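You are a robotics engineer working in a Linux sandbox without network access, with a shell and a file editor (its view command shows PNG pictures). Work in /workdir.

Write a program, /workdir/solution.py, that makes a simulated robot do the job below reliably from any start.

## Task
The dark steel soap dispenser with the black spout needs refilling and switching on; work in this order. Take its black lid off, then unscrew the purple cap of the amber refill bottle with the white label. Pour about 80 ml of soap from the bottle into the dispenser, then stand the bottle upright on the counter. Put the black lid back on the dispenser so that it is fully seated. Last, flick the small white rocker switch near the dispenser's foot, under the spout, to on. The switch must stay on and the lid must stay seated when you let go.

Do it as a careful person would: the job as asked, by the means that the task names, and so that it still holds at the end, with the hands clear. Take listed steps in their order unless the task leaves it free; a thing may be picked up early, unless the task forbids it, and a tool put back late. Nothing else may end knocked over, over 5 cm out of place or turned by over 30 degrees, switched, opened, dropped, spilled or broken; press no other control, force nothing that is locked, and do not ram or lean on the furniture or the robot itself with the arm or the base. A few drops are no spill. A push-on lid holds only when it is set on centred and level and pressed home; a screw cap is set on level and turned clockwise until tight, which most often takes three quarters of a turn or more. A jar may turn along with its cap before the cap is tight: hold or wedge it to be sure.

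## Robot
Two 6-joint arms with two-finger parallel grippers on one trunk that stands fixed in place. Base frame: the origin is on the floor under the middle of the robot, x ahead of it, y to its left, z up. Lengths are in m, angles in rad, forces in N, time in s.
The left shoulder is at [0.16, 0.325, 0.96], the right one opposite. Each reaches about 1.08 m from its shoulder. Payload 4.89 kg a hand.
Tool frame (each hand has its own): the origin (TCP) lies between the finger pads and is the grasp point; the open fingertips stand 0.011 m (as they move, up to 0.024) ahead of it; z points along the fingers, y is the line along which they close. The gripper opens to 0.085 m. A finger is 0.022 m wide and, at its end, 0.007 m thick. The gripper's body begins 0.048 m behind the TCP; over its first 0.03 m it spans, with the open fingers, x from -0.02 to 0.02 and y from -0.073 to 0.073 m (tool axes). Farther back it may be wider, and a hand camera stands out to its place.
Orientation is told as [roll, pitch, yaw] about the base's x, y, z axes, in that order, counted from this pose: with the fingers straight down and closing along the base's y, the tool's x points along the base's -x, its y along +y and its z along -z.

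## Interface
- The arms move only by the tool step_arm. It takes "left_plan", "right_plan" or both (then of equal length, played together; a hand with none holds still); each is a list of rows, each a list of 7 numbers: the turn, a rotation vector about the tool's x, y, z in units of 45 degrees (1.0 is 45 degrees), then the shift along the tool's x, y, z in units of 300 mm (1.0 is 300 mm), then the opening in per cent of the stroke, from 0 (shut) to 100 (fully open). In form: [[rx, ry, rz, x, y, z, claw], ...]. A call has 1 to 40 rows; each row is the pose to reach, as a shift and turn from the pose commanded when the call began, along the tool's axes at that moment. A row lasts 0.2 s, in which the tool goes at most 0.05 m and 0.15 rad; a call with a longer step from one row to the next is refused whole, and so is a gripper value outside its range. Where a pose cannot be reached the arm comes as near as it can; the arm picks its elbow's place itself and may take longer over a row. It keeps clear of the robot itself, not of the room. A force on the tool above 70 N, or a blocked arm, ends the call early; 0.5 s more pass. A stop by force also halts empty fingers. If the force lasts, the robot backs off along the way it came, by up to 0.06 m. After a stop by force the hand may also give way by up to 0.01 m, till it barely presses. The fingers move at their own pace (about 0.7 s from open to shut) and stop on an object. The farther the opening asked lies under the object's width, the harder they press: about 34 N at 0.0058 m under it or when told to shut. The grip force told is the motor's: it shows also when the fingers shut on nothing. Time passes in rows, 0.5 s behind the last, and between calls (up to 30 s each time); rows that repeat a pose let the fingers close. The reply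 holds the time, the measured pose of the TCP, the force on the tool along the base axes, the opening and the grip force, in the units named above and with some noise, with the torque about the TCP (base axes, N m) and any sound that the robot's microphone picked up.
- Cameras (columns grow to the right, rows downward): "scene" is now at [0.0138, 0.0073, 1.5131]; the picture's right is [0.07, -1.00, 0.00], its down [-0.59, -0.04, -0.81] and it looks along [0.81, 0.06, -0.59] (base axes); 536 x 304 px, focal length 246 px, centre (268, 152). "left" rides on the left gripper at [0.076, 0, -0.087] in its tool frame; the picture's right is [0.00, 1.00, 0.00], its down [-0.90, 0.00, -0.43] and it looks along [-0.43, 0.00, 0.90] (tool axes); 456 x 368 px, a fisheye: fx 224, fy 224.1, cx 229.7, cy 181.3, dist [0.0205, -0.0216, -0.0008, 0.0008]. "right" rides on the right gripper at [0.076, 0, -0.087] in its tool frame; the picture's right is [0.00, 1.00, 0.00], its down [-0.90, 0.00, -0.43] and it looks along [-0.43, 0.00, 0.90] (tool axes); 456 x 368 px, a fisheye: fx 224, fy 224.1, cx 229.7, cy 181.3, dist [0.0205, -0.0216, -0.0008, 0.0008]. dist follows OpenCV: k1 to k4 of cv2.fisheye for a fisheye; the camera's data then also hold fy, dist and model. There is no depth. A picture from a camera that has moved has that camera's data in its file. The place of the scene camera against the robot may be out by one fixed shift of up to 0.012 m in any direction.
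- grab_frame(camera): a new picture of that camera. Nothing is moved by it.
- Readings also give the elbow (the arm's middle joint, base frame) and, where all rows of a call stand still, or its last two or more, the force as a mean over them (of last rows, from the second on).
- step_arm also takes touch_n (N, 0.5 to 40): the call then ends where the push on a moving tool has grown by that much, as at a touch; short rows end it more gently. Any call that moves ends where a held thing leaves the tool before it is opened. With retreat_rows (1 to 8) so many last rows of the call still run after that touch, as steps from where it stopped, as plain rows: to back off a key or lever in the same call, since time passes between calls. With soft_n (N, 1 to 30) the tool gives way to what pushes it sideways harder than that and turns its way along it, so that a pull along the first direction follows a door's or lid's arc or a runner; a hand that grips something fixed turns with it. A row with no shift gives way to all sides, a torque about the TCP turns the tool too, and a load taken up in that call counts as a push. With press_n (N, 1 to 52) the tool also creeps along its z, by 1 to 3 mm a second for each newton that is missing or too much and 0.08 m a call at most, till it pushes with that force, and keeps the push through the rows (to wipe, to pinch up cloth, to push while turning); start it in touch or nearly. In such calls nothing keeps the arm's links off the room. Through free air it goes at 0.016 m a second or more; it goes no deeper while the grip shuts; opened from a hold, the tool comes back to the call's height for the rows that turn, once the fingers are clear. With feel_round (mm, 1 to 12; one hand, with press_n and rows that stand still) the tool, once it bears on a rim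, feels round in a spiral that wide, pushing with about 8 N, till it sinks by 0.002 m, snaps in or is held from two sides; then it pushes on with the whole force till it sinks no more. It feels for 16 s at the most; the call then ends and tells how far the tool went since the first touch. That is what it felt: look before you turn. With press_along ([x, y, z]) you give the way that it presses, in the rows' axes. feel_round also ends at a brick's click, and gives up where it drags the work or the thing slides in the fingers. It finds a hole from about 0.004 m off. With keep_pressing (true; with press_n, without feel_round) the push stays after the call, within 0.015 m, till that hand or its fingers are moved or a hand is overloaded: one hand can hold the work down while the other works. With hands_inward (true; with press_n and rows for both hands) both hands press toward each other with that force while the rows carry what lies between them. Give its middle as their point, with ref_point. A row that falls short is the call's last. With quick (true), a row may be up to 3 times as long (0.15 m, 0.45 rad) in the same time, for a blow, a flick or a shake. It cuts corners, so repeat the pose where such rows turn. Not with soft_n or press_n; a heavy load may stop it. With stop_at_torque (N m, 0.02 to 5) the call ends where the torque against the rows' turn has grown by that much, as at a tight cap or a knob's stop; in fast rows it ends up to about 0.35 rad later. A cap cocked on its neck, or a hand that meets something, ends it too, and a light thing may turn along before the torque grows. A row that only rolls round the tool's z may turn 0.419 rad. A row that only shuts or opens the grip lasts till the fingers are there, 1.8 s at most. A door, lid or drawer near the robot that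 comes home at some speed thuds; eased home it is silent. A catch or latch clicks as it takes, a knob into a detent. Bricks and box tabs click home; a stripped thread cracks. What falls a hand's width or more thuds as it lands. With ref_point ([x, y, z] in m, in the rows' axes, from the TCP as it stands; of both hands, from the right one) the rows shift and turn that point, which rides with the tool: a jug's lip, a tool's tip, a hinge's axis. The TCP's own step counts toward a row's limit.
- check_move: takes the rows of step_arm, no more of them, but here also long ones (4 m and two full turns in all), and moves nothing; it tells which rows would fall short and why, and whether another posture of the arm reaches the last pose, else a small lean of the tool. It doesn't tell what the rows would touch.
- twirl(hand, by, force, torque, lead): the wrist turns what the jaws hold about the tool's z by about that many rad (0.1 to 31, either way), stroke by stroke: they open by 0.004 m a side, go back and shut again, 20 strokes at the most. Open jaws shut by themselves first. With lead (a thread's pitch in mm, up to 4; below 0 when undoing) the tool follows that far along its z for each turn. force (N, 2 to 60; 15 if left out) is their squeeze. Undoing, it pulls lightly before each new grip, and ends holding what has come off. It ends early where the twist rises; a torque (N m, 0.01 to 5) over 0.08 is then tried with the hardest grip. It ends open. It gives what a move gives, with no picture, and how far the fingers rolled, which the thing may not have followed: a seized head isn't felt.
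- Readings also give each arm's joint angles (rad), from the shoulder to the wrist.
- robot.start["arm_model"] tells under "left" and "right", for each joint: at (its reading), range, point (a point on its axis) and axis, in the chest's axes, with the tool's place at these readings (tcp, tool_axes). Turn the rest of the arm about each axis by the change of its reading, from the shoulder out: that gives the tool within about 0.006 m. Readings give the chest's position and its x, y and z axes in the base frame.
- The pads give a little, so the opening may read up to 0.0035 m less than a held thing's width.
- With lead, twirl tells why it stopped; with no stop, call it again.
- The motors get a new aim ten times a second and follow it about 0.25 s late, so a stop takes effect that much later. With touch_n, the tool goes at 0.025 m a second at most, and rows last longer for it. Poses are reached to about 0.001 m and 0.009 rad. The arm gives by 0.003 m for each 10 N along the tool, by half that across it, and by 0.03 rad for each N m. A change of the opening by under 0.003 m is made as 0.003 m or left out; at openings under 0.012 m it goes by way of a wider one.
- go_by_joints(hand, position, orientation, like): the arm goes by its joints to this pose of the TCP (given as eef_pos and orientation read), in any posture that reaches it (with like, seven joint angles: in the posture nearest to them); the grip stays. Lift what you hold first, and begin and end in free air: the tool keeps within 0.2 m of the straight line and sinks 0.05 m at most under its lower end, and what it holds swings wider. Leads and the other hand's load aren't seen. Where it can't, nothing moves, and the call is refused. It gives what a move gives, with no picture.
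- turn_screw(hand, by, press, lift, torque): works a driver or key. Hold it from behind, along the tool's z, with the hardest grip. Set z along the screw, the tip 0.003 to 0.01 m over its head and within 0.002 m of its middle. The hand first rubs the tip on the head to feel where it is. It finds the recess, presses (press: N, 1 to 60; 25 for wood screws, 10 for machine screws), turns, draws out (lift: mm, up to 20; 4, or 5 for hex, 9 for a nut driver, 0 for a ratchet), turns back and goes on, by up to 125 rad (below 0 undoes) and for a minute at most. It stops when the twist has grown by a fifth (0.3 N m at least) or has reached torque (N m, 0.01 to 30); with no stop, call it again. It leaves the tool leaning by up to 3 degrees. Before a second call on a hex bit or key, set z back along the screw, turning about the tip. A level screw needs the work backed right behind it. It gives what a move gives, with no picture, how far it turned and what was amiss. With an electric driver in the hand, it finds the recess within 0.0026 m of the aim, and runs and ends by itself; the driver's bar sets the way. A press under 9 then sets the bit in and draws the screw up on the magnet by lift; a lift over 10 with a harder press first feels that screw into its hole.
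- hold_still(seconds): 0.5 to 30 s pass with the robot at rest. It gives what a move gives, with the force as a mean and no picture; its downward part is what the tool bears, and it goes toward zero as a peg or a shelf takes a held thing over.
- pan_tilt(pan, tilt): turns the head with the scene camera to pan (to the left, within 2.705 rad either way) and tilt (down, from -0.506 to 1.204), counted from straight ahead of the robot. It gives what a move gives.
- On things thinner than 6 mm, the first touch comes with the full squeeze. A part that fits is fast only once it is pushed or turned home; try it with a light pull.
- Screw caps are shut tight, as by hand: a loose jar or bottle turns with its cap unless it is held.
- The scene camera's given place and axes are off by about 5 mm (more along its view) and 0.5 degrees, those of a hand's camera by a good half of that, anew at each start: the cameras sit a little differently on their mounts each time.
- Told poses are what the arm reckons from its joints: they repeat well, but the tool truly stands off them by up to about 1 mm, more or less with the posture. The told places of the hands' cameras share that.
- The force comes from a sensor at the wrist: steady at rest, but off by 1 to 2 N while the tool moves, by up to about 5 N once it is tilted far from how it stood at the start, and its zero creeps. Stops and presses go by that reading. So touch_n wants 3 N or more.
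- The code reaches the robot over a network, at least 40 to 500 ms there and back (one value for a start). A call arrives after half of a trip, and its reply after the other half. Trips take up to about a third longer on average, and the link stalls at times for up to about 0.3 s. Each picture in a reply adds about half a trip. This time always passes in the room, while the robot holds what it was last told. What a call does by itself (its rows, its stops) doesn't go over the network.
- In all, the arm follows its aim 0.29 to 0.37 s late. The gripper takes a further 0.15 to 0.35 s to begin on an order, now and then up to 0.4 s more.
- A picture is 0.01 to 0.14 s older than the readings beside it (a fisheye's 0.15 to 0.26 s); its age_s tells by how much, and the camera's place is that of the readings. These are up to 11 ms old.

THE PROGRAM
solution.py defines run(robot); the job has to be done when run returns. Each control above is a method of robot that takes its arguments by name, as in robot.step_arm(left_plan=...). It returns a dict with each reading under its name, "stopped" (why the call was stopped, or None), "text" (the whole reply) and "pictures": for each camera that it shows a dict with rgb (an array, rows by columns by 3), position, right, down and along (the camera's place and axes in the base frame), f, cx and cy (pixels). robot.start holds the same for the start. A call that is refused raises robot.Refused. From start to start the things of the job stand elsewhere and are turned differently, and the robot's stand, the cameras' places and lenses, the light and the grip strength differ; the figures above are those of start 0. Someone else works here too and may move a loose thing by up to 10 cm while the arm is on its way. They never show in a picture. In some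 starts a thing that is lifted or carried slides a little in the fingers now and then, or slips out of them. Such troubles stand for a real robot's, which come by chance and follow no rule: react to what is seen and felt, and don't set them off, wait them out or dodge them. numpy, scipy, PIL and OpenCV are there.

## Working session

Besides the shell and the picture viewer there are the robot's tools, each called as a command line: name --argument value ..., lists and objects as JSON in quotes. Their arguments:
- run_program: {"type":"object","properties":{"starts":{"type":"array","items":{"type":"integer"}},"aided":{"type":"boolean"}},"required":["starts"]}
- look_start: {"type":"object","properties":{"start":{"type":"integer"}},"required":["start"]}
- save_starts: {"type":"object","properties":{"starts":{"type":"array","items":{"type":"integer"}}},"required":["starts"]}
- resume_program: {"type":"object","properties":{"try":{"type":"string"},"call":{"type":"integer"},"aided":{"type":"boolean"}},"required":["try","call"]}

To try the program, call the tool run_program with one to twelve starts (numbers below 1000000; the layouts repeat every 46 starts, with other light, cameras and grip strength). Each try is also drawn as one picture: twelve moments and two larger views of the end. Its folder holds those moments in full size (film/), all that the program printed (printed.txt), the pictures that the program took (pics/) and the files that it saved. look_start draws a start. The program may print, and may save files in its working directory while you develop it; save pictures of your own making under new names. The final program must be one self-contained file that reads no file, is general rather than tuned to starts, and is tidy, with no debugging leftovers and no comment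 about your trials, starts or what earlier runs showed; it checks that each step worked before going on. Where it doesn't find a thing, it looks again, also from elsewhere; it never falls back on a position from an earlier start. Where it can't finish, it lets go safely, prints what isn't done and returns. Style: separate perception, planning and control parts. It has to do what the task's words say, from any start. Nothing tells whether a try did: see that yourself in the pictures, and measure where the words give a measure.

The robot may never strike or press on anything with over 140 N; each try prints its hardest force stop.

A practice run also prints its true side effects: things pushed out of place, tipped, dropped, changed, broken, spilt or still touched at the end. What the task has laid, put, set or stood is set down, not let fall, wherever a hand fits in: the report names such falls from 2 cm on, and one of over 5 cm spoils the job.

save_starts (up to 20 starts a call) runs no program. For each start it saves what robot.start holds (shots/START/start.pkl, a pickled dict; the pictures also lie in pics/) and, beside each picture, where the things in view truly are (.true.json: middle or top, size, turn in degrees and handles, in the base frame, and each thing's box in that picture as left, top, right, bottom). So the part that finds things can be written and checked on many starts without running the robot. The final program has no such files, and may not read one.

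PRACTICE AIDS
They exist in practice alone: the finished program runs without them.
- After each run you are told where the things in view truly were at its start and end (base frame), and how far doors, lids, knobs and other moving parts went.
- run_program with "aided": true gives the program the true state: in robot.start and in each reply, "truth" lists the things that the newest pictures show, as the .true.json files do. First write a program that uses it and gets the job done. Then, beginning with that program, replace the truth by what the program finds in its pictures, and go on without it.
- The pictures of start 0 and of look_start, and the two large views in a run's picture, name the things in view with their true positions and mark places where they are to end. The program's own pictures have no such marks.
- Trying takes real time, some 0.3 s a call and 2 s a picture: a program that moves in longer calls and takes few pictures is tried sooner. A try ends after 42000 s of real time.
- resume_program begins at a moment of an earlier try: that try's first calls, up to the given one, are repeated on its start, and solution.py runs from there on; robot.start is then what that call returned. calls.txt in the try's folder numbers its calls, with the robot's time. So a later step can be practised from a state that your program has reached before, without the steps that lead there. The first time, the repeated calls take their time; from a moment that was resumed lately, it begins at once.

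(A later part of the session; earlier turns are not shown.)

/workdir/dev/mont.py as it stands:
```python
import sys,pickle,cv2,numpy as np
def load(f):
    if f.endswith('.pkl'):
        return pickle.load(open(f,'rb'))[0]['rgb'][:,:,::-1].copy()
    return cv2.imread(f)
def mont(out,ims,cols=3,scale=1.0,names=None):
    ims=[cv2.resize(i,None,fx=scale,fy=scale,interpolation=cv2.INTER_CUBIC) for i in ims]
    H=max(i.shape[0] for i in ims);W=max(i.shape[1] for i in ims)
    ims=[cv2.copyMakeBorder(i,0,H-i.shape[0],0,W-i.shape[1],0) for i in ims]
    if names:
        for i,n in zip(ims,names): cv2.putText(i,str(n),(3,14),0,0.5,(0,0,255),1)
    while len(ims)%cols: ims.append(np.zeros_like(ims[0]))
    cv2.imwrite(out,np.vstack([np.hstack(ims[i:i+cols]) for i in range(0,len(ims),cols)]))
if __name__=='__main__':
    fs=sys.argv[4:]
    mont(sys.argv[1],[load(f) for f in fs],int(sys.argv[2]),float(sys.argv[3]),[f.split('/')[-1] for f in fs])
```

```bash
cd /workdir/dev; cat parts/d_views.py parts/e_finding.py
```

```text
# ======================================================================================
# Perception: pictures and outline fitting
# ======================================================================================

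def sample(image, pixels, mode=cv2.INTER_LINEAR):
    """Image values at pixel positions of any shape; zero outside the picture."""
    grid = np.asarray(pixels, np.float32).reshape(-1, 2)
    count = len(grid)
    grid = np.pad(grid, ((0, 256 - count % 256), (0, 0))).reshape(-1, 256, 2)
    values = cv2.remap(image, grid, None, mode).reshape(-1, *image.shape[2:])[:count]
    return values.reshape(np.shape(pixels)[:-1] + image.shape[2:])


class View:
    """One picture with its camera. A hand's view also knows the tool's pose and opening,
    and `mount`, the camera's offset from its told place in the tool's axes."""

    def __init__(self, picture, tool=None, width=None, mount=np.zeros(3)):
        self.rgb = np.asarray(picture["rgb"])
        self.tool, self.width = tool, width
        self.axes = np.column_stack([picture["right"], picture["down"], picture["along"]])
        self.eye = np.array(picture["position"], float) + (tool.axes @ mount if tool else 0)
        self.focal = np.array([picture["f"], picture.get("fy", picture["f"])])
        self.centre = np.array([picture["cx"], picture["cy"]]) - 0.5
        self.bending = picture["dist"] if picture.get("model") == "fisheye" else None
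        self.colour = cv2.GaussianBlur(self.rgb.astype(np.float32), (0, 0), 0.7)
        self.light = cv2.GaussianBlur(self.colour.mean(axis=2), (0, 0), 4) + 30
        self.usable = self.find_usable()

    def bend(self, angle):
        square = angle * angle
        k1, k2, k3, k4 = self.bending
        return angle * (1 + square * (k1 + square * (k2 + square * (k3 + square * k4))))

    def project(self, points):
        local = (np.asarray(points, float) - self.eye) @ self.axes
        if self.bending is None:
            return local[..., :2] / np.maximum(local[..., 2:], 1e-3) * self.focal + self.centre
        radial = np.hypot(local[..., :1], local[..., 1:2]) + 1e-12
        angle = np.minimum(np.arctan2(radial, local[..., 2:]), 1.5)
        return local[..., :2] / radial * self.bend(angle) * self.focal + self.centre

    def rays(self, pixels):
        flat = (np.asarray(pixels, float) - self.centre) / self.focal
        if self.bending is None:
            return unit(np.concatenate([flat, np.ones_like(flat[..., :1])], axis=-1)) @ self.axes.T
        radial = np.linalg.norm(flat, axis=-1, keepdims=True) + 1e-12
        angle = radial.copy()
        for _ in range(6):
            angle += radial - self.bend(angle)
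        return np.concatenate([flat / radial * np.sin(angle), np.cos(angle)], axis=-1) @ self.axes.T

    def find_usable(self):
        """Mask of the pixels inside the lens circle that the camera's own hand does not cover."""
        usable = np.zeros(self.rgb.shape[:2], np.uint8)
        usable[3:-3, 3:-3] = 1
        if self.tool is not None:
            rows, columns = np.indices(usable.shape)
            usable[np.hypot(columns - self.centre[0], rows - self.centre[1]) > 0.51 * usable.shape[1]] = 0
            for solid in hand_solids(self.width):
                self.blank(usable, solid, self.tool)
        return usable

    def blank(self, mask, solid, pose):
        points, _ = solid.outline(pose.local(self.eye), 0.002)
        cv2.fillPoly(mask, [np.round(self.project(pose.point(points))).astype(np.int32)], 0)

    def sees(self, pixels):
        return sample(self.usable, pixels, cv2.INTER_NEAREST) > 0

    @cached_property
    def edge_maps(self):
        """For eight directions, how much more edge runs across it near each pixel than round about."""
        smooth = cv2.GaussianBlur(self.colour, (0, 0), 0.7)
        slope_x, slope_y = (cv2.Sobel(smooth, cv2.CV_32F, *order) / 8 for order in ((1, 0), (0, 1)))
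        slopes = [np.linalg.norm(slope_x * np.cos(angle) + slope_y * np.sin(angle), axis=2) / self.light
                  for angle in np.arange(8) * np.pi / 8]
        maps = []
        for index, slope in enumerate(slopes):
            clean = np.maximum(slope - 0.7 * slopes[index - 4], 0).astype(np.float32)
            edge = clean / (clean + 0.03)
            maps.append((cv2.GaussianBlur(edge, (0, 0), 1.0) - 0.7 * cv2.GaussianBlur(edge, (0, 0), 6)) * self.usable)
        return np.array(maps)

    def tint(self, plus, minus):
        """How far one colour channel exceeds another, against the brightness."""
        return (self.colour[..., plus] - self.colour[..., minus]) / (self.colour.sum(axis=2) + 40) * self.usable

    def across(self, points, normals):
        """Where outline points lie in the picture, their normals there, and pixels per metre across."""
        pixels = self.project(points)
        along = unit(self.project(points + 1e-4 * np.cross(normals, unit(points - self.eye))) - pixels)
        outward = np.stack([-along[:, 1], along[:, 0]], axis=-1)
        scale = ((self.project(points + 1e-4 * normals) - pixels) * outward).sum(axis=1) / 1e-4
        return pixels, outward * np.sign(scale)[:, None], np.abs(scale)

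    def contrast(self, pixels, outward, shades, offsets):
        """Edge strength at some offsets along each outward normal; the wrong shade counts less."""
        along = np.stack([-outward[:, 1], outward[:, 0]], axis=-1)[:, None]
        spots = pixels[:, None] + outward[:, None] * offsets[None, :, None]
        half = outward[:, None] / 2
        step = sum(sample(self.colour, spots + along * k + half) - sample(self.colour, spots + along * k - half)
                   for k in (-1.5, 0, 1.5)) / 3
        strength = np.linalg.norm(step, axis=-1) / (sample(self.light, pixels)[:, None] + 1)
        return strength * np.where(step.sum(axis=-1) * shades[:, None] < 0, 0.25, 1)

    def nearest_edges(self, pixels, outward, shades, reach):
        """Offset to the best edge within `reach` pixels of each point, and how clear it is (0 to 1)."""
        offsets = np.arange(-reach - 0.25, reach + 0.26, 0.25)
        strength = self.contrast(pixels, outward, shades, offsets)
        before, middle, after = strength[:, :-2], strength[:, 1:-1], strength[:, 2:]
        clarity = np.where((middle >= before) & (middle > after), middle ** 2 / (middle ** 2 + 0.07 ** 2), 0)
        best = (clarity * np.sqrt(np.sqrt(middle)) * np.exp(-0.5 * (offsets[1:-1] / reach) ** 2)).argmax(axis=1)
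        pick = np.arange(len(pixels)), best
        curve = np.minimum(before[pick] + after[pick] - 2 * middle[pick], -1e-6)
        return offsets[best + 1] + 0.125 * np.clip((before[pick] - after[pick]) / curve, -1, 1), clarity[pick]


@dataclass
class Match:
    pose: Pose
    score: float  # share of the visible outline that lies on clear edges
    shown: float  # share of the outline that the pictures show


def fit_outline(shape, views, guess, spread, reaches=(6, 4, 3, 2, 2), frame=np.eye(3), masked=True):
    """Moves a shape from `guess` onto the edges in the views. `spread` tells how far it may be off
    in shift and turn along the axes of `frame`."""
    pose, total = guess, np.zeros(6)
    stiffness = np.diag(1 / np.square(spread))
    for reach in reaches:
        rows, offsets, clarity, count = [], [], [], 0
        for view in views:
            points, normals, shades = shape.edges(pose, view.eye, 0.012 * np.linalg.norm(view.eye - pose.at))
            pixels, outward, scale = view.across(points, normals)
            keep = view.sees(pixels) | (not masked)
            count += len(keep)
            offset, clear = view.nearest_edges(pixels[keep], outward[keep], shades[keep], reach)
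            levers = np.hstack([normals @ frame, np.cross(points - pose.at, normals) @ frame])
            rows.append((scale[:, None] * levers)[keep])
            offsets.append(offset)
            clarity.append(clear)
        rows, offsets, clarity = np.vstack(rows), np.concatenate(offsets), np.concatenate(clarity)
        if len(rows) < 12:
            return Match(guess, 0.0, 0.0)
        step = np.zeros(6)
        for slack in (reach, reach / 2, reach / 3, reach / 4):
            weights = 0.5 * clarity / (1 + ((offsets - rows @ step) / slack) ** 2) ** 2
            step = np.linalg.solve(rows.T @ (weights[:, None] * rows) + stiffness,
                                   rows.T @ (weights * offsets) - stiffness @ total)
        total += step
        pose = pose.turned(frame @ step[3:]).shifted(frame @ step[:3])
    score = np.mean(clarity * np.exp(-0.5 * ((offsets - rows @ step) / 0.8) ** 2))
    return Match(pose, float(score), len(rows) / count)


# ======================================================================================
# Perception: finding the things
# ======================================================================================

RED, GREEN, BLUE = 0, 1, 2
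FIXED = 1e-5


def grid_round(middle, reach, step):
    """Places on a level square grid; `reach` is one half-width or one for each of x and y."""
    xs, ys = (np.arange(-round(half / step), round(half / step) + 1) * step for half in np.broadcast_to(reach, 2))
    return np.array([(x, y, 0.0) for x in xs for y in ys]) + middle


def measure_mount(view):
    """Offset of a hand camera from its told place, from how it sees its own open fingers."""
    points, normals, shades = OPEN_FINGERS.edges(view.tool, view.eye, 0.002)
    _, outward, _ = view.across(points, normals)
    shifts = np.array(list(itertools.product(np.arange(-0.008, 0.0081, 0.001), repeat=3)))
    pixels = view.project(points + (shifts @ view.tool.axes.T)[:, None])
    step = np.linalg.norm(sample(view.colour, pixels + outward) - sample(view.colour, pixels - outward), axis=-1)
    step /= sample(view.light, pixels) + 1
    best = shifts[np.argmax((step / (step + 0.3)).mean(axis=1) - 500 * (shifts ** 2).sum(axis=1))]
    match = fit_outline(OPEN_FINGERS, [view], view.tool @ Pose(best), [0.002] * 3 + [FIXED] * 3, (3, 2, 1.5), masked=False)
    return -view.tool.local(match.pose.at)


def outline_scores(shape, views, pose, shifts):
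    """How well the shape's outline meets edges when it stands at `pose` plus each small shift."""
    total = np.zeros(len(shifts))
    for view in views:
        points, normals, _ = shape.edges(pose, view.eye, 0.008)
        _, outward, _ = view.across(points, normals)
        direction = np.round(np.arctan2(outward[:, 1], outward[:, 0]) * 8 / np.pi).astype(int) % 8
        limit = np.array(view.usable.shape[::-1]) - 1
        pixels = np.clip(np.round(view.project(points + shifts[:, None])).astype(int), 0, limit)
        total += view.edge_maps[direction, pixels[..., 1], pixels[..., 0]].sum(axis=1) / max(len(points), 1)
    return total / len(views)


def peaks(places, scores, count, apart):
    """The best places, no two of them closer than `apart`."""
    scores, chosen = scores.copy(), []
    while len(chosen) < count and np.isfinite(scores.max()):
        chosen.append(places[np.argmax(scores)])
        scores[np.linalg.norm(places - chosen[-1], axis=1) < apart] = -np.inf
    return chosen


def scan_outline(shape, views, middle, reach, step, yaw=0.0):
    """Outline scores over a region, tile by tile."""
    shifts = grid_round(np.zeros(3), 5 * step, step)
    tiles = grid_round(middle, reach, 11 * step)
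    scores = [outline_scores(shape, views, Pose.standing(tile, yaw), shifts) for tile in tiles]
    return (tiles[:, None] + shifts).reshape(-1, 3), np.concatenate(scores)


def colourfulness(views, places, height):
    """Mean colour saturation seen at a height above each place."""
    maps = [cv2.blur(np.ptp(view.colour, axis=2) / (view.colour.sum(axis=2) + 40), (3, 3)) for view in views]
    return np.mean([sample(image, view.project(places + UP * height)) for image, view in zip(maps, views)], axis=0)


def standing_spread(shift, height, yaw):
    return [shift, shift, height, FIXED, FIXED, yaw]


def search_dispenser(shape, views, middle, reach):
    """Looks for a colourless column on the counter, then for the spout round it."""
    step = min(0.006, 0.015 * min(np.linalg.norm(view.eye - middle) for view in views))
    places, scores = scan_outline(COLUMN, views, middle, reach, step)
    scores -= np.maximum(sum(colourfulness(views, places, height) for height in (0.04, 0.1, 0.14)) / 3 - 0.12, 0)
    shifts = grid_round(np.zeros(3), 0.009, 0.003)
    guesses = []
    for place in peaks(places, scores, 5, 0.025):
        poses = [Pose.standing(place, yaw) for yaw in deg(np.arange(0, 360, 8))]
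        table = np.array([outline_scores(shape, views, pose, shifts) for pose in poses])
        which, shift = np.unravel_index(table.argmax(), table.shape)
        guesses.append(poses[which].shifted(shifts[shift]))
    matches = [fit_outline(shape, views, guess, standing_spread(0.01, 0.002, 0.2), (4, 3, 2, 2)) for guess in guesses]
    return max(matches, key=lambda match: match.score)


def bottle_scores(views, places, capped):
    """How much each place looks like an amber column with a purple top."""
    total = np.zeros(len(places))
    for view in views:
        amber = cv2.blur(np.clip((np.minimum(view.tint(RED, BLUE), 1.6 * view.tint(GREEN, BLUE)) - 0.12) / 0.15, 0, 1), (3, 3))
        aside = unit(np.cross(places - view.eye, UP))

        def seen(image, offset, height):
            return sample(image, view.project(places + aside * offset + UP * height))

        inside = [(0, 0.012), (0, 0.168), (-0.022, 0.14), (0.022, 0.14), (-0.024, 0.07), (0.024, 0.07), (0, 0.125)]
        total += np.mean([seen(amber, *spot) for spot in inside], axis=0)
        total -= np.mean([seen(amber, offset, 0.14) for offset in (-0.045, 0.045)], axis=0) / 2
        if capped:
            total += seen(purple_map(view), 0, 0.193) / 2
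    return total / len(views)


def purple_map(view):
    return cv2.blur(np.clip((np.minimum(view.tint(BLUE, GREEN), 2 * view.tint(RED, GREEN)) - 0.03) / 0.08, 0, 1), (3, 3))


def search_bottle(shape, views, middle, reach, height_reach=0.0):
    """Looks for the bottle by its colours, also for the level it stands on if `height_reach` allows."""
    for spread, step, rise in ((reach, 0.012, height_reach), (0.018, 0.003, min(height_reach, 0.012))):
        places = np.vstack([grid_round(middle + UP * z, spread, step) for z in np.arange(-rise, rise + 1e-6, step)])
        scores = bottle_scores(views, places, shape is CAPPED_BOTTLE)
        middle = places[scores > scores.max() - 0.01].mean(axis=0) if step < 0.01 else places[scores.argmax()]
    if scores.max() < 0.35:
        return Match(Pose(middle), 0.0, 0.0)
    return fit_outline(shape, views, Pose(middle), standing_spread(0.01, 0.01 if height_reach else 0.001, FIXED), (9, 6, 4, 3, 2, 2))
```

```bash
cd /workdir/dev; cat parts/f_soap.py parts/g_counter.py parts/h_arms.py
```

```text
def measure_level(sightings):
    """Height of the soap over the bottle's foot, and the evidence for it, from (view, bottle pose) pairs.
    Under the level the far wall looks darker and the near wall redder; the label is left out."""
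    heights = np.arange(0.0, 0.13, 0.00025)
    evidence = np.zeros(len(heights))
    for view, bottle in sightings:
        away = azimuth_of(-bottle.local(view.eye))
        for side, mix in ((0.0, np.array([0.5, 0.5, 0.0])), (np.pi, np.array([-1.5, 1.5, 0.0]))):
            angles = away + side + deg(np.linspace(-70, 70, 40) if side == 0 else np.linspace(-50, 50, 20))
            wall = np.stack(np.broadcast_arrays(0.0315 * np.cos(angles), 0.0315 * np.sin(angles), heights[:, None]), axis=-1)
            pixels = view.project(bottle.point(wall))
            tone = np.log(sample(view.colour, pixels) + 10) @ mix
            glass = ndimage.minimum_filter(sample(view.tint(RED, BLUE), pixels) > 0.17, (25, 3))
            step = np.minimum(*[np.roll(tone, -span, axis=0) - np.roll(tone, span, axis=0) for span in (4, 9)])
            evidence += (np.clip(step, -0.25, 0.25) * glass).sum(axis=1)
    evidence[:12] = evidence[-12:] = 0
    best = evidence.argmax()
    near = slice(max(best - 8, 0), best + 9)
    weights = np.maximum(evidence[near] - 0.6 * evidence[best], 1e-9)
    return float(np.average(heights[near], weights=weights)), float(evidence[best])


class Counter:
    """A map of the counter top: where it is bare, where it ends, and how high the clutter stands."""

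    CELL, TALL = 0.005, 0.30

    def __init__(self, views, level, things):
        """`things` are (shape, pose) pairs of the job's own things, which are left out of the map."""
        self.level = level
        self.corner = np.array([0.35, -0.85, level])
        rows, columns = np.indices((200, 340))
        self.cells = self.corner + self.CELL * np.stack([rows, columns, 0 * rows], axis=-1)
        feet = np.array([pose.at for _, pose in things])
        from_feet = np.linalg.norm(self.cells[:, :, None, :2] - feet[:, :2], axis=-1).min(axis=-1)
        flats = [self.flatten(view, things) for view in views]
        inside = self.behind_edge(flats, feet)
        plains = [self.plain(image, known, inside & (from_feet < 0.2)) & inside for image, known in flats]
        hidden = ~np.any([known for _, known in flats], axis=0)
        bare = np.any(plains, axis=0) | (from_feet < 0.045) | (hidden & (from_feet < 0.12))
        bare = ndimage.binary_opening(ndimage.binary_closing(bare, np.ones((2, 2))), iterations=3) & inside
        self.room = ndimage.distance_transform_edt(bare) * self.CELL
        self.top = np.where(inside, np.where(bare, 0.0, self.carve(views, plains)), -0.02)
        self.levels = np.array([-0.001, 0.02, 0.04, 0.06, 0.09, 0.12, 0.16, 0.2, 0.25, self.TALL + 0.001])
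        self.distances = np.array([ndimage.distance_transform_edt(self.top <= low) for low in np.r_[-0.01, 0.001, self.levels[1:-1]]]) * self.CELL

    def flatten(self, view, things):
        """The view as if from straight above, and the cells that it shows."""
        mask = view.usable.copy()
        for shape, pose in things:
            for part in shape.parts:
                if isinstance(part, Solid):
                    view.blank(mask, part, pose)
        pixels = view.project(self.cells)
        return sample(view.colour, pixels), sample(cv2.erode(mask, np.ones((5, 5))), pixels, cv2.INTER_NEAREST) > 0

    def behind_edge(self, flats, feet):
        """The cells beyond the front edge: the first long straight line between the things and the robot."""
        band = np.abs(self.cells[..., 1] - feet[:, 1].mean()) < 0.35
        steps, weights = [], []
        for image, known in flats:
            step = np.linalg.norm(np.gradient(np.log(image + 30), axis=0), axis=-1)
            steps.append((step / (step + 0.1))[known & band])
            weights.append(self.cells[known & band])
        steps, spots = np.concatenate(steps), np.vstack(weights)

        def profile(direction):
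            bins = np.maximum(np.round(spots @ direction / self.CELL).astype(int), 0)
            return np.bincount(bins, steps) / (np.bincount(bins) + 20)

        inward = max((heading(angle) for angle in deg(np.arange(-20, 21))), key=lambda way: np.square(np.diff(profile(way))).sum())
        lines = profile(inward)[:int(((feet @ inward).min() - 0.03) / self.CELL)]
        self.edge = np.nonzero(lines > 0.55 * lines.max())[0].max() * self.CELL
        return self.cells @ inward > self.edge

    @staticmethod
    def plain(image, known, seed):
        """The cells that have the counter's own colour; glare may brighten it."""
        if (known & seed).sum() < 50:
            return np.zeros_like(known)
        tone = np.log(image + 15)
        light = tone.mean(axis=-1)
        usual = known & seed & (light <= np.percentile(light[known & seed], 60))
        hue = tone - light[..., None]
        off_hue = np.linalg.norm(hue - np.median(hue[usual], axis=0), axis=-1)
        off_light = light - np.median(light[usual])
        rough = np.hypot(*np.gradient(light))
        return known & (off_hue < 0.085) & (off_light > -0.45) & (off_light < 0.6) & (rough < 0.11)

    def carve(self, views, plains):
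        """For each cell, the lowest height over which some view looks past it onto bare counter."""
        top = np.full(self.cells.shape[:2], self.TALL)
        for view, plain in zip(views, plains):
            plain = ndimage.binary_opening(plain, iterations=1).astype(np.uint8)
            for height in np.arange(0.01, min(self.TALL, 0.8 * (view.eye[2] - self.level)), 0.01):
                stretch = (view.eye[2] - self.level) / (view.eye[2] - self.level - height)
                hits = (view.eye + (self.cells - view.eye) * stretch - self.corner) / self.CELL
                top = np.where(sample(plain, hits[..., 1::-1], cv2.INTER_NEAREST) > 0, np.minimum(top, height), top)
        return ndimage.median_filter(top, 3)

    def index(self, points):
        cell = np.round((points[..., :2] - self.corner[:2]) / self.CELL).astype(int)
        return np.clip(cell[..., 0], 0, self.top.shape[0] - 1), np.clip(cell[..., 1], 0, self.top.shape[1] - 1)

    def room_at(self, points):
        """Distance to the nearest clutter or edge."""
        return self.room[self.index(np.asarray(points))]

    def distance(self, points):
        """Distance of points in space from the counter and all that stands on it."""
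        rows, columns = self.index(points)
        above = np.maximum(points[:, 2] - self.level - self.levels[:, None], 0)
        return np.hypot(self.distances[:, rows, columns], above).min(axis=0)


# ======================================================================================
# Planning: the arms and what they may run into
# ======================================================================================

LEFT, RIGHT = "left", "right"
CAMERA_AT, CAMERA_TILT = np.array([0.076, 0.0, -0.087]), 0.445
MARGIN = 0.006  # the least clearance that a planned pose must have


def side_pose(at, azimuth, dip):
    """The tool pointing along an azimuth, dipped a little, with its camera on top."""
    return Pose(np.asarray(at, float), axes_along(heading(azimuth) * np.cos(dip) - UP * np.sin(dip), UP))


def overhead_pose(at, camera_azimuth, lean=0.0):
    """The tool pointing down, or leaning toward the side that its camera is on."""
    return Pose(np.asarray(at, float), axes_along(-UP, heading(camera_azimuth)) @ turn([0, lean, 0]))


def viewing_pose(target, azimuth, slant, distance):
    """An overhead tool pose whose camera looks at a point along an azimuth, slanting from the vertical."""
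    axes = overhead_pose(np.zeros(3), azimuth + np.pi, CAMERA_TILT - slant).axes
    sight = heading(azimuth) * np.sin(slant) - UP * np.cos(slant)
    return Pose(np.asarray(target) - sight * distance - axes @ CAMERA_AT, axes)


class Arm:
    """Closed-form kinematics of one arm, elbow up. The right wrist is flipped so that its links
    lie above the tool in a grasp from the side."""

    def __init__(self, start, hand):
        model = start["arm_model"][hand]
        points, axes = np.array(model["point"]), np.array(model["axis"])
        self.side = 1.0 if hand == RIGHT else -1.0
        self.base = points[0] + start["chest position"]
        self.range = np.array(model["range"])
        self.upper = np.linalg.norm(np.cross(points[3] - points[1], axes[1]))
        self.lower = np.linalg.norm(np.cross(points[4] - points[3], axes[1]))
        self.offset = abs((points[5] - points[0]) @ axes[1])
        self.drop = abs((points[6] - points[5]) @ axes[5])
        self.length = abs((model["tcp"] - points[5]) @ axes[6])

    def bearing(self, point):
        return azimuth_of(point - self.base)

    def joints(self, pose):
        """The seven joint readings at a pose, or None if it is out of reach."""
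        z = pose.axes[:, 2]
        wrist = pose.at - z * self.length - self.base
        radius = np.hypot(wrist[0], wrist[1])
        if radius < 2 * self.offset:
            return None
        swing = azimuth_of(wrist) - self.side * np.arcsin(self.offset / radius)
        ahead, inward = heading(swing), self.side * heading(swing + np.pi / 2)
        bend = -self.side * np.arccos(np.clip(z @ inward, -1, 1))
        pitch = np.arctan2(self.side * (z @ ahead), self.side * z[2])
        link = np.cos(pitch) * ahead - np.sin(pitch) * UP
        out, up = (wrist - link * self.drop) @ ahead, wrist[2] - link[2] * self.drop
        cosine = (out ** 2 + up ** 2 - self.upper ** 2 - self.lower ** 2) / (2 * self.upper * self.lower)
        if abs(cosine) > 1:
            return None
        elbow = np.arccos(cosine)
        lift = np.arctan2(out, up) - np.arctan2(self.lower * np.sin(elbow), self.upper + self.lower * cosine)
        middle = self.range[4].mean()
        roll = self.side * np.arctan2(link @ pose.axes[:, 1], -link @ pose.axes[:, 0])
        return np.array([self.side * swing, lift, 0, elbow, middle + wrap(lift + elbow - pitch - middle), bend, roll])

    def frames(self, joints):
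        """The tool's pose, and the arm's tubes as (from, to, radius)."""
        swing, lift, _, elbow, nod, bend, roll = joints
        ahead, inward = heading(self.side * swing), self.side * heading(self.side * swing + np.pi / 2)
        pitch = lift + elbow - nod
        link = np.cos(pitch) * ahead - np.sin(pitch) * UP
        middle = self.base + self.upper * (np.sin(lift) * ahead + np.cos(lift) * UP)
        first = middle + self.lower * (np.sin(lift + elbow) * ahead + np.cos(lift + elbow) * UP)
        second = first + inward * self.offset
        third = second + link * self.drop
        z = inward * np.cos(bend) - (np.sin(pitch) * ahead + np.cos(pitch) * UP) * np.sin(bend)
        tubes = [(middle, first, 0.045), (first - 0.025 * inward, second, 0.047), (second - 0.025 * link, third, 0.047),
                 (third - 0.025 * z, third + (self.length - 0.105) * z, 0.044)]
        return Pose(third + z * self.length, axes_along(z, turn(z * self.side * roll) @ -link)), tubes

    def slack(self, joints):
        """How far the arm is from a stretched elbow, a joint's stop and a straight wrist, as a length."""
        span = np.sqrt(self.upper ** 2 + self.lower ** 2 + 2 * self.upper * self.lower * np.cos(joints[3]))
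        to_stops = np.minimum(joints - self.range[:, 0], self.range[:, 1] - joints)[[0, 1, 4, 5, 6]].min()
        return min(self.upper + self.lower - span - 0.001, 0.05 * to_stops, 0.1 * (abs(np.sin(joints[5])) - 0.2))

    def balls(self, joints, pose, width):
        """Balls (x, y, z, radius) that fill the arm; the last four are the fingers."""
        steps = np.linspace(0, 1, 6)[:, None]
        links = [np.column_stack([a + (b - a) * steps, np.full(6, radius)]) for a, b, radius in self.frames(joints)[1]]
        tip, half = finger_reach(width), width / 2
        hand = [(0.084, 0, -0.104, 0.029), (0.05, 0, -0.115, 0.02)]
        for y, z, radius in ((0.02, -0.075, 0.022), (0.04 + 0.2 * width, -0.066, 0.018), (half + 0.014, tip - 0.056, 0.016),
                             (half + 0.005, tip - 0.032, 0.011), (half + 0.004, tip - 0.011, 0.011)):
            hand += [(0, y, z, radius), (0, -y, z, radius)]
        return np.vstack(links + [placed(np.array(hand), pose)])


def placed(balls, pose):
    return np.column_stack([pose.point(balls[:, :3]), balls[:, 3]])


# What each thing fills where it stands, as rounded slabs: (x of the middle, half length, half width, rounding, bottom, top).
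SLABS = {
    "dispenser": [(BODY_X, 0, 0, BODY_RADIUS, 0, RIM_HEIGHT + LID_HEIGHT), (0.07, 0.036, 0.014, 0.003, 0.146, SPOUT_TOP),
                  (0.04, 0.002, 0.01, 0.004, 0.015, RIM_HEIGHT)],
    "bottle": [(0, 0, 0, BOTTLE_RADIUS, 0, 0.152), (0, 0, 0, 0.022, 0, CAP_TOP)],
    "lid": [(0, 0, 0, LID_RADII[1], 0, LID_HEIGHT)],
    "cap": [(0, 0, 0, CAP_RADIUS, 0, CAP_TOP - CAP_BOTTOM)],
}
# What it fills when carried, as balls in its own frame.
CARRIED = {
    "dispenser": np.array([(BODY_X, 0, z, BODY_RADIUS) for z in (0.055, 0.09, 0.128)]
                          + [(x, 0, 0.162, 0.019) for x in (0.05, 0.072, 0.094)]),
    "bottle": np.array([(0, 0, z, BOTTLE_RADIUS) for z in (0.048, 0.076, 0.104, 0.13)] + [(0, 0, 0.166, 0.021), (0, 0, 0.19, 0.014)]),
    "lid": np.array([(x, y, 0.02, 0.012) for x, y in ((0.018, 0), (-0.018, 0), (0, 0.024), (0, -0.024))]),
    "cap": np.array([(0, 0, 0.028, CAP_RADIUS)]),
}


def distance_to(name, pose, points):
    x, y, z = pose.local(points).T
    gaps = []
    for middle, length, width, rounding, bottom, top in SLABS[name]:
        level = np.hypot(np.maximum(np.abs(x - middle) - length, 0), np.maximum(np.abs(y) - width, 0)) - rounding
        gaps.append(np.hypot(np.maximum(level, 0), np.maximum(np.maximum(bottom - z, z - top), 0)))
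    return np.min(gaps, axis=0)


@dataclass(frozen=True)
class Load:
    name: str
    seat: Pose  # the thing's pose in the tool's frame


@dataclass(frozen=True)
class World:
    """All that planning knows. `things` are those that stand free; `bulk` is the balls that each arm fills."""
    arms: dict
    counter: Counter
    things: dict
    bulk: dict = field(default_factory=dict)

    def having(self, **poses):
        """The same world with things put elsewhere, or taken out by None."""
        return replace(self, things={name: pose for name, pose in {**self.things, **poses}.items() if pose is not None})

    def without_arms(self):
        return replace(self, bulk={})

    def with_arm(self, hand, poses, width, load=None):
        """The same world with an arm filling all of some poses."""
        return replace(self, bulk={**self.bulk, hand: np.vstack([self.balls(hand, pose, width, load) for pose in poses])})

    def balls(self, hand, pose, width, load=None):
        joints = self.arms[hand].joints(pose)
        own = np.zeros((0, 4)) if joints is None else self.arms[hand].balls(joints, pose, width)
        return np.vstack([placed(CARRIED[load.name], pose @ load.seat), own]) if load else own

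    def clearance(self, hand, poses, width, load=None, touching=(), enough=MARGIN):
        """The least room that an arm has over some poses; it stops early once that is under `enough`.
        The fingers may come as near as they like to the things named in `touching`."""
        least, arm = np.inf, self.arms[hand]
        others = self.bulk.get(LEFT if hand == RIGHT else RIGHT, ())
        for pose in poses:
            joints = arm.joints(pose)
            if joints is None:
                return -1.0
            balls = self.balls(hand, pose, width, load)
            points, radii = balls[:, :3], balls[:, 3]
            gaps = [arm.slack(joints), (self.counter.distance(points) - radii)[:-4 if touching else None].min()]
            for name, place in self.things.items():
                gaps.append((distance_to(name, place, points) - radii)[:-4 if name in touching else None].min())
            if len(others):
                gaps.append((cdist(points, others[:, :3]) - radii[:, None] - others[:, 3]).min() - 0.01)
            least = min(least, *gaps)
            if least < enough:
                break
        return least

    def has_room(self, place, radius, apart=0.015):
        """Whether a round foot fits on bare counter there, clear of the other things."""
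        return self.counter.room_at(place) >= radius + 0.012 and all(
            distance_to(name, pose, place + UP * 0.005) >= radius + apart for name, pose in self.things.items())

    def spots_near(self, wish, radius, reach=0.4, step=0.02):
        """Places on the counter with room for a round foot, the nearest first."""
        spots = grid_round(np.r_[wish[:2], self.counter.level], reach, step)
        spots = spots[self.counter.room_at(spots) >= radius + 0.012]
        return (spot for spot in spots[np.argsort(np.linalg.norm(spots - wish, axis=1))] if self.has_room(spot, radius))

    def route(self, hand, start, goal, width, load=None, touching=(), stride=0.035):
        """Poses that lead to a goal through free space: straight if possible, else backing off and over things."""
        ends = [self.clearance(hand, [pose], width, load, touching) for pose in (start, goal)]
        if ends[1] < 0:
            return None
        detours = itertools.product((0, 0.05, 0.1, 0.16), (0, 0.05, 0.1, 0.16), (None, 0, 0.03, 0.07, 0.12, 0.18))
        detours = sorted(detours, key=lambda way: way[0] + way[1] + (-0.01 if way[2] is None else 2 * way[2]))
        for wanted in (0.018, MARGIN):
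            needed = min(wanted, min(ends) - 0.002)
            for back_out, back_in, rise in detours:
                corners = [start.backed(back_out), goal.backed(back_in)]
                if rise is not None:
                    top = max(corner.at[2] for corner in corners) + rise
                    corners[1:1] = [corner.raised(top - corner.at[2]) for corner in corners]
                path = self.join(hand, [start, *corners, goal], stride)
                if path and self.keeps_clear(hand, path, width, load, touching, needed, wanted):
                    return path
        return None

    def keeps_clear(self, hand, path, width, load, touching, near_ends, between):
        middle = [pose for pose in path if min(pose.gap_to(end)[0] for end in (path[0], path[-1])) > 0.07]
        return (self.clearance(hand, middle, width, load, touching, between) >= between
                and self.clearance(hand, path, width, load, touching, near_ends) >= near_ends)

    def join(self, hand, corners, stride):
        """Straight legs between corners; the wrist rolls the long way round where the short way meets its stop."""
        arm, path = self.arms[hand], [corners[0]]
        for corner in corners[1:]:
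            before, after = arm.joints(path[-1]), arm.joints(corner)
            if before is None or after is None:
                return None
            stops = [corner]
            if abs(after[6] - before[6]) > 2.0:
                stops = [Pose(path[-1].at + (corner.at - path[-1].at) * part, arm.frames(before + (after - before) * part)[0].axes)
                         for part in (0.25, 0.5, 0.75)] + stops
            for stop in stops:
                if max(path[-1].gap_to(stop)) > 1e-5:
                    path += path[-1].line_to(stop, stride)
        return path
```

```bash
cd /workdir/dev; cat lib.py base.py x.py
```

```text
import sys,glob,pickle,os,time
sys.path.insert(0,'/workdir/dev')
from mont import mont
for _f in sorted(glob.glob('/workdir/dev/parts/*.py')): exec(compile(open(_f).read(),_f,'exec'))
np.set_printoptions(precision=4, suppress=True, linewidth=200)
def data():
    out={}
    for f in sorted(glob.glob('/workdir/runs/01[12]_start*/data.pkl')):
        out[int(f.split('start')[1].split('/')[0])]={k:v for k,v in pickle.load(open(f,'rb')).items() if isinstance(v,dict)}
    return out
def mkview(e,mount=np.zeros(3)):
    if e['pic'].get('model')!='fisheye': return View(e['pic'])
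    return View(e['pic'],Pose(*e['pose']),e['width'],mount)
def tdisp(T):
    d=T['sensor soap dispenser']; sp=np.radians(d['yaw']-90)
    c=np.array(d['centre'])-0.0375*heading(sp)
    if 'dispenser lid' in T and np.linalg.norm(c[:2]-T['dispenser lid']['centre'][:2])<.002: c=(c+T['dispenser lid']['centre'])/2
    c[2]=0.875; return Pose.standing(c,sp)
def tbot(T):
    c=np.array(T['soap refill bottle']['centre']); c[2]-=0.099; return Pose.standing(c)
def overlay(v,P,box=None,k=4,pad=12,col=(0,0,255),gain=1.0):
    uv=v.project(P) if P.shape[-1]==3 else P
    if box is None:
        lo=np.maximum(uv.min(0)-pad,0).astype(int); hi=np.minimum(uv.max(0)+pad,v.rgb.shape[1::-1]).astype(int)
    else: lo,hi=np.array(box[:2]),np.array(box[2:])
    im=(255*(v.rgb[lo[1]:hi[1],lo[0]:hi[0],::-1]/255.)**(1/gain)).astype(np.uint8)
    im=cv2.resize(im,None,fx=k,fy=k,interpolation=cv2.INTER_CUBIC)
    for u in uv: cv2.circle(im,tuple(np.round((u-lo+0.5)*k-0.5).astype(int).tolist()),1,col,-1)
    return im
import numpy as np, cv2, pickle
from scipy.spatial.transform import Rotation as Rot
np.set_printoptions(precision=4, suppress=True, linewidth=200)
R0 = np.diag([-1., 1., -1.])
def unit(v):
    v = np.asarray(v, float); return v / np.linalg.norm(v)
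def rotv(v): return Rot.from_rotvec(v).as_matrix()
def logR(R): return Rot.from_matrix(R).as_rotvec()
def Rz(a): return rotv([0, 0, a])
def rpy2R(r): return Rot.from_euler('xyz', r).as_matrix() @ R0
def R2rpy(R): return Rot.from_matrix(R @ R0).as_euler('xyz')
def frame(z, x):
    z = unit(z); x = np.asarray(x, float); x = unit(x - z * (x @ z))
    return np.column_stack([x, np.cross(z, x), z])
def hd(a): return np.array([np.cos(a), np.sin(a), 0.])
def tool(az, tilt):
    """fingers lean by tilt from straight down toward azimuth az; camera on the upper side if tilt>0"""
    return Rz(az) @ rotv([0, -tilt, 0]) @ R0
UP = np.array([0, 0, 1.])
class Bot:
    def __init__(s, robot):
        s.r = robot; s.last = robot.start; s.cmd = {}; s.claw = {}; s.n = 0
        for h in ('left', 'right'):
            s.cmd[h] = s.pose(h); s.claw[h] = min(100, s.last[h + '_gripper_width'] / 0.085 * 100)
    def pose(s, h): return np.array(s.last[h + '_eef_pos']), rpy2R(s.last[h + '_orientation'])
    def force(s, h): return np.array(s.last[h + '_wrist_force'])
    def torque(s, h): return np.array(s.last[h + '_torque'])
    def width(s, h): return s.last[h + '_gripper_width']
    def sync(s, h): s.cmd[h] = s.pose(h)
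    def row(s, h, p, R, c):
        p0, Rc = s.cmd[h]
        return [*map(float, logR(Rc.T @ R) / (np.pi / 4)), *map(float, Rc.T @ (p - p0) / 0.3), float(c)]
    def play(s, paths, **kw):
        n = max(len(v) for v in paths.values())
        paths = {h: list(v) + [v[-1]] * (n - len(v)) for h, v in paths.items()}
        for i in range(0, n, 40):
            a = {h + '_plan': [s.row(h, *w) for w in v[i:i + 40]] for h, v in paths.items()}
            s.last = s.r.step_arm(**a, **kw)
            for h, v in paths.items():
                w = v[i:i + 40][-1]; s.cmd[h] = (w[0], w[1]); s.claw[h] = w[2]
            if s.last['stopped']:
                print('STOPPED', s.last['stopped'])
                for h in paths: s.sync(h)
                break
        return s.last
    def line(s, h, p, R=None, c=None, v=0.04, w=0.13, start=None):
        p0, Ra = start or s.cmd[h]
        p = np.asarray(p, float); R = Ra if R is None else R; c = s.claw[h] if c is None else c
        rv = logR(Ra.T @ R)
        n = max(1, int(np.ceil(max(np.linalg.norm(p - p0) / v, np.linalg.norm(rv) / w))))
        return [(p0 + (p - p0) * k / n, Ra @ rotv(rv * k / n), c) for k in range(1, n + 1)]
    def move(s, h, p, R=None, c=None, v=0.04, w=0.13, hold=0, **kw):
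        L = s.line(h, p, R, c, v, w); L += [L[-1]] * hold
        return s.play({h: L}, **kw)
    def grip(s, h, width):
        p, R = s.cmd[h]
        return s.play({h: [(p, R, np.clip(width / 0.085 * 100, 0, 100))] * 2})
    def snap(s, cam, name=None):
        r = s.r.grab_frame(camera=cam)
        pic = r['pictures'][cam]
        if name: pickle.dump((pic, r.get('truth')), open(name + '.pkl', 'wb'))
        return pic
    def show(s, h, tag=''):
        p, R = s.pose(h)
        print(tag, 't', s.last['time'], h, p, 'err', (p - s.cmd[h][0]) * 1000, np.degrees(logR(R @ s.cmd[h][1].T)), 'F', s.force(h), 'T', s.torque(h), 'w', s.width(h), s.last[h + '_gripper_force'], [l for l in s.last['text'].split('\n') if not l.startswith(('left', 'right', 'chest', 'head', 'time'))])
CAM_P = np.array([0.076, 0, -0.087]); CAM_TILT = np.arctan2(0.43, 0.9026)
def view_pose(target, az, tilt, dist):
    """tool pose whose camera looks at target along azimuth az, tilt from straight down"""
    R = tool(az, tilt - CAM_TILT)
    al = R @ np.array([-0.4305, 0, 0.9026])
    return np.asarray(target) - al * dist - R @ CAM_P, R
def truth(r, name):
    for t in r.get('truth') or []:
        if t['name'] == name: return t
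def side(az, dip): return frame(hd(az) * np.cos(dip) - UP * np.sin(dip), UP)
def joints_to(b, K, h, p, R, flip):
    q = K[h].ik(np.array(p), R, flip)
    b.last = b.r.go_by_joints(hand=h, position=[float(v) for v in p], orientation=[float(v) for v in R2rpy(R)], like=[float(v) for v in q])
    b.cmd[h] = (np.array(p), R)
def mean(b, h, t=1.5):
    b.last = b.r.hold_still(seconds=t); return np.array(b.last[h + '_mean force'])
def extra(b):
    return [l for l in b.last['text'].split('\n') if not l.startswith(('left', 'right', 'chest', 'head', 'time'))]
def tr(b, cam, *names):
    r = b.r.grab_frame(camera=cam)
    for n in names: print('   TRUTH', truth(r, n))
```

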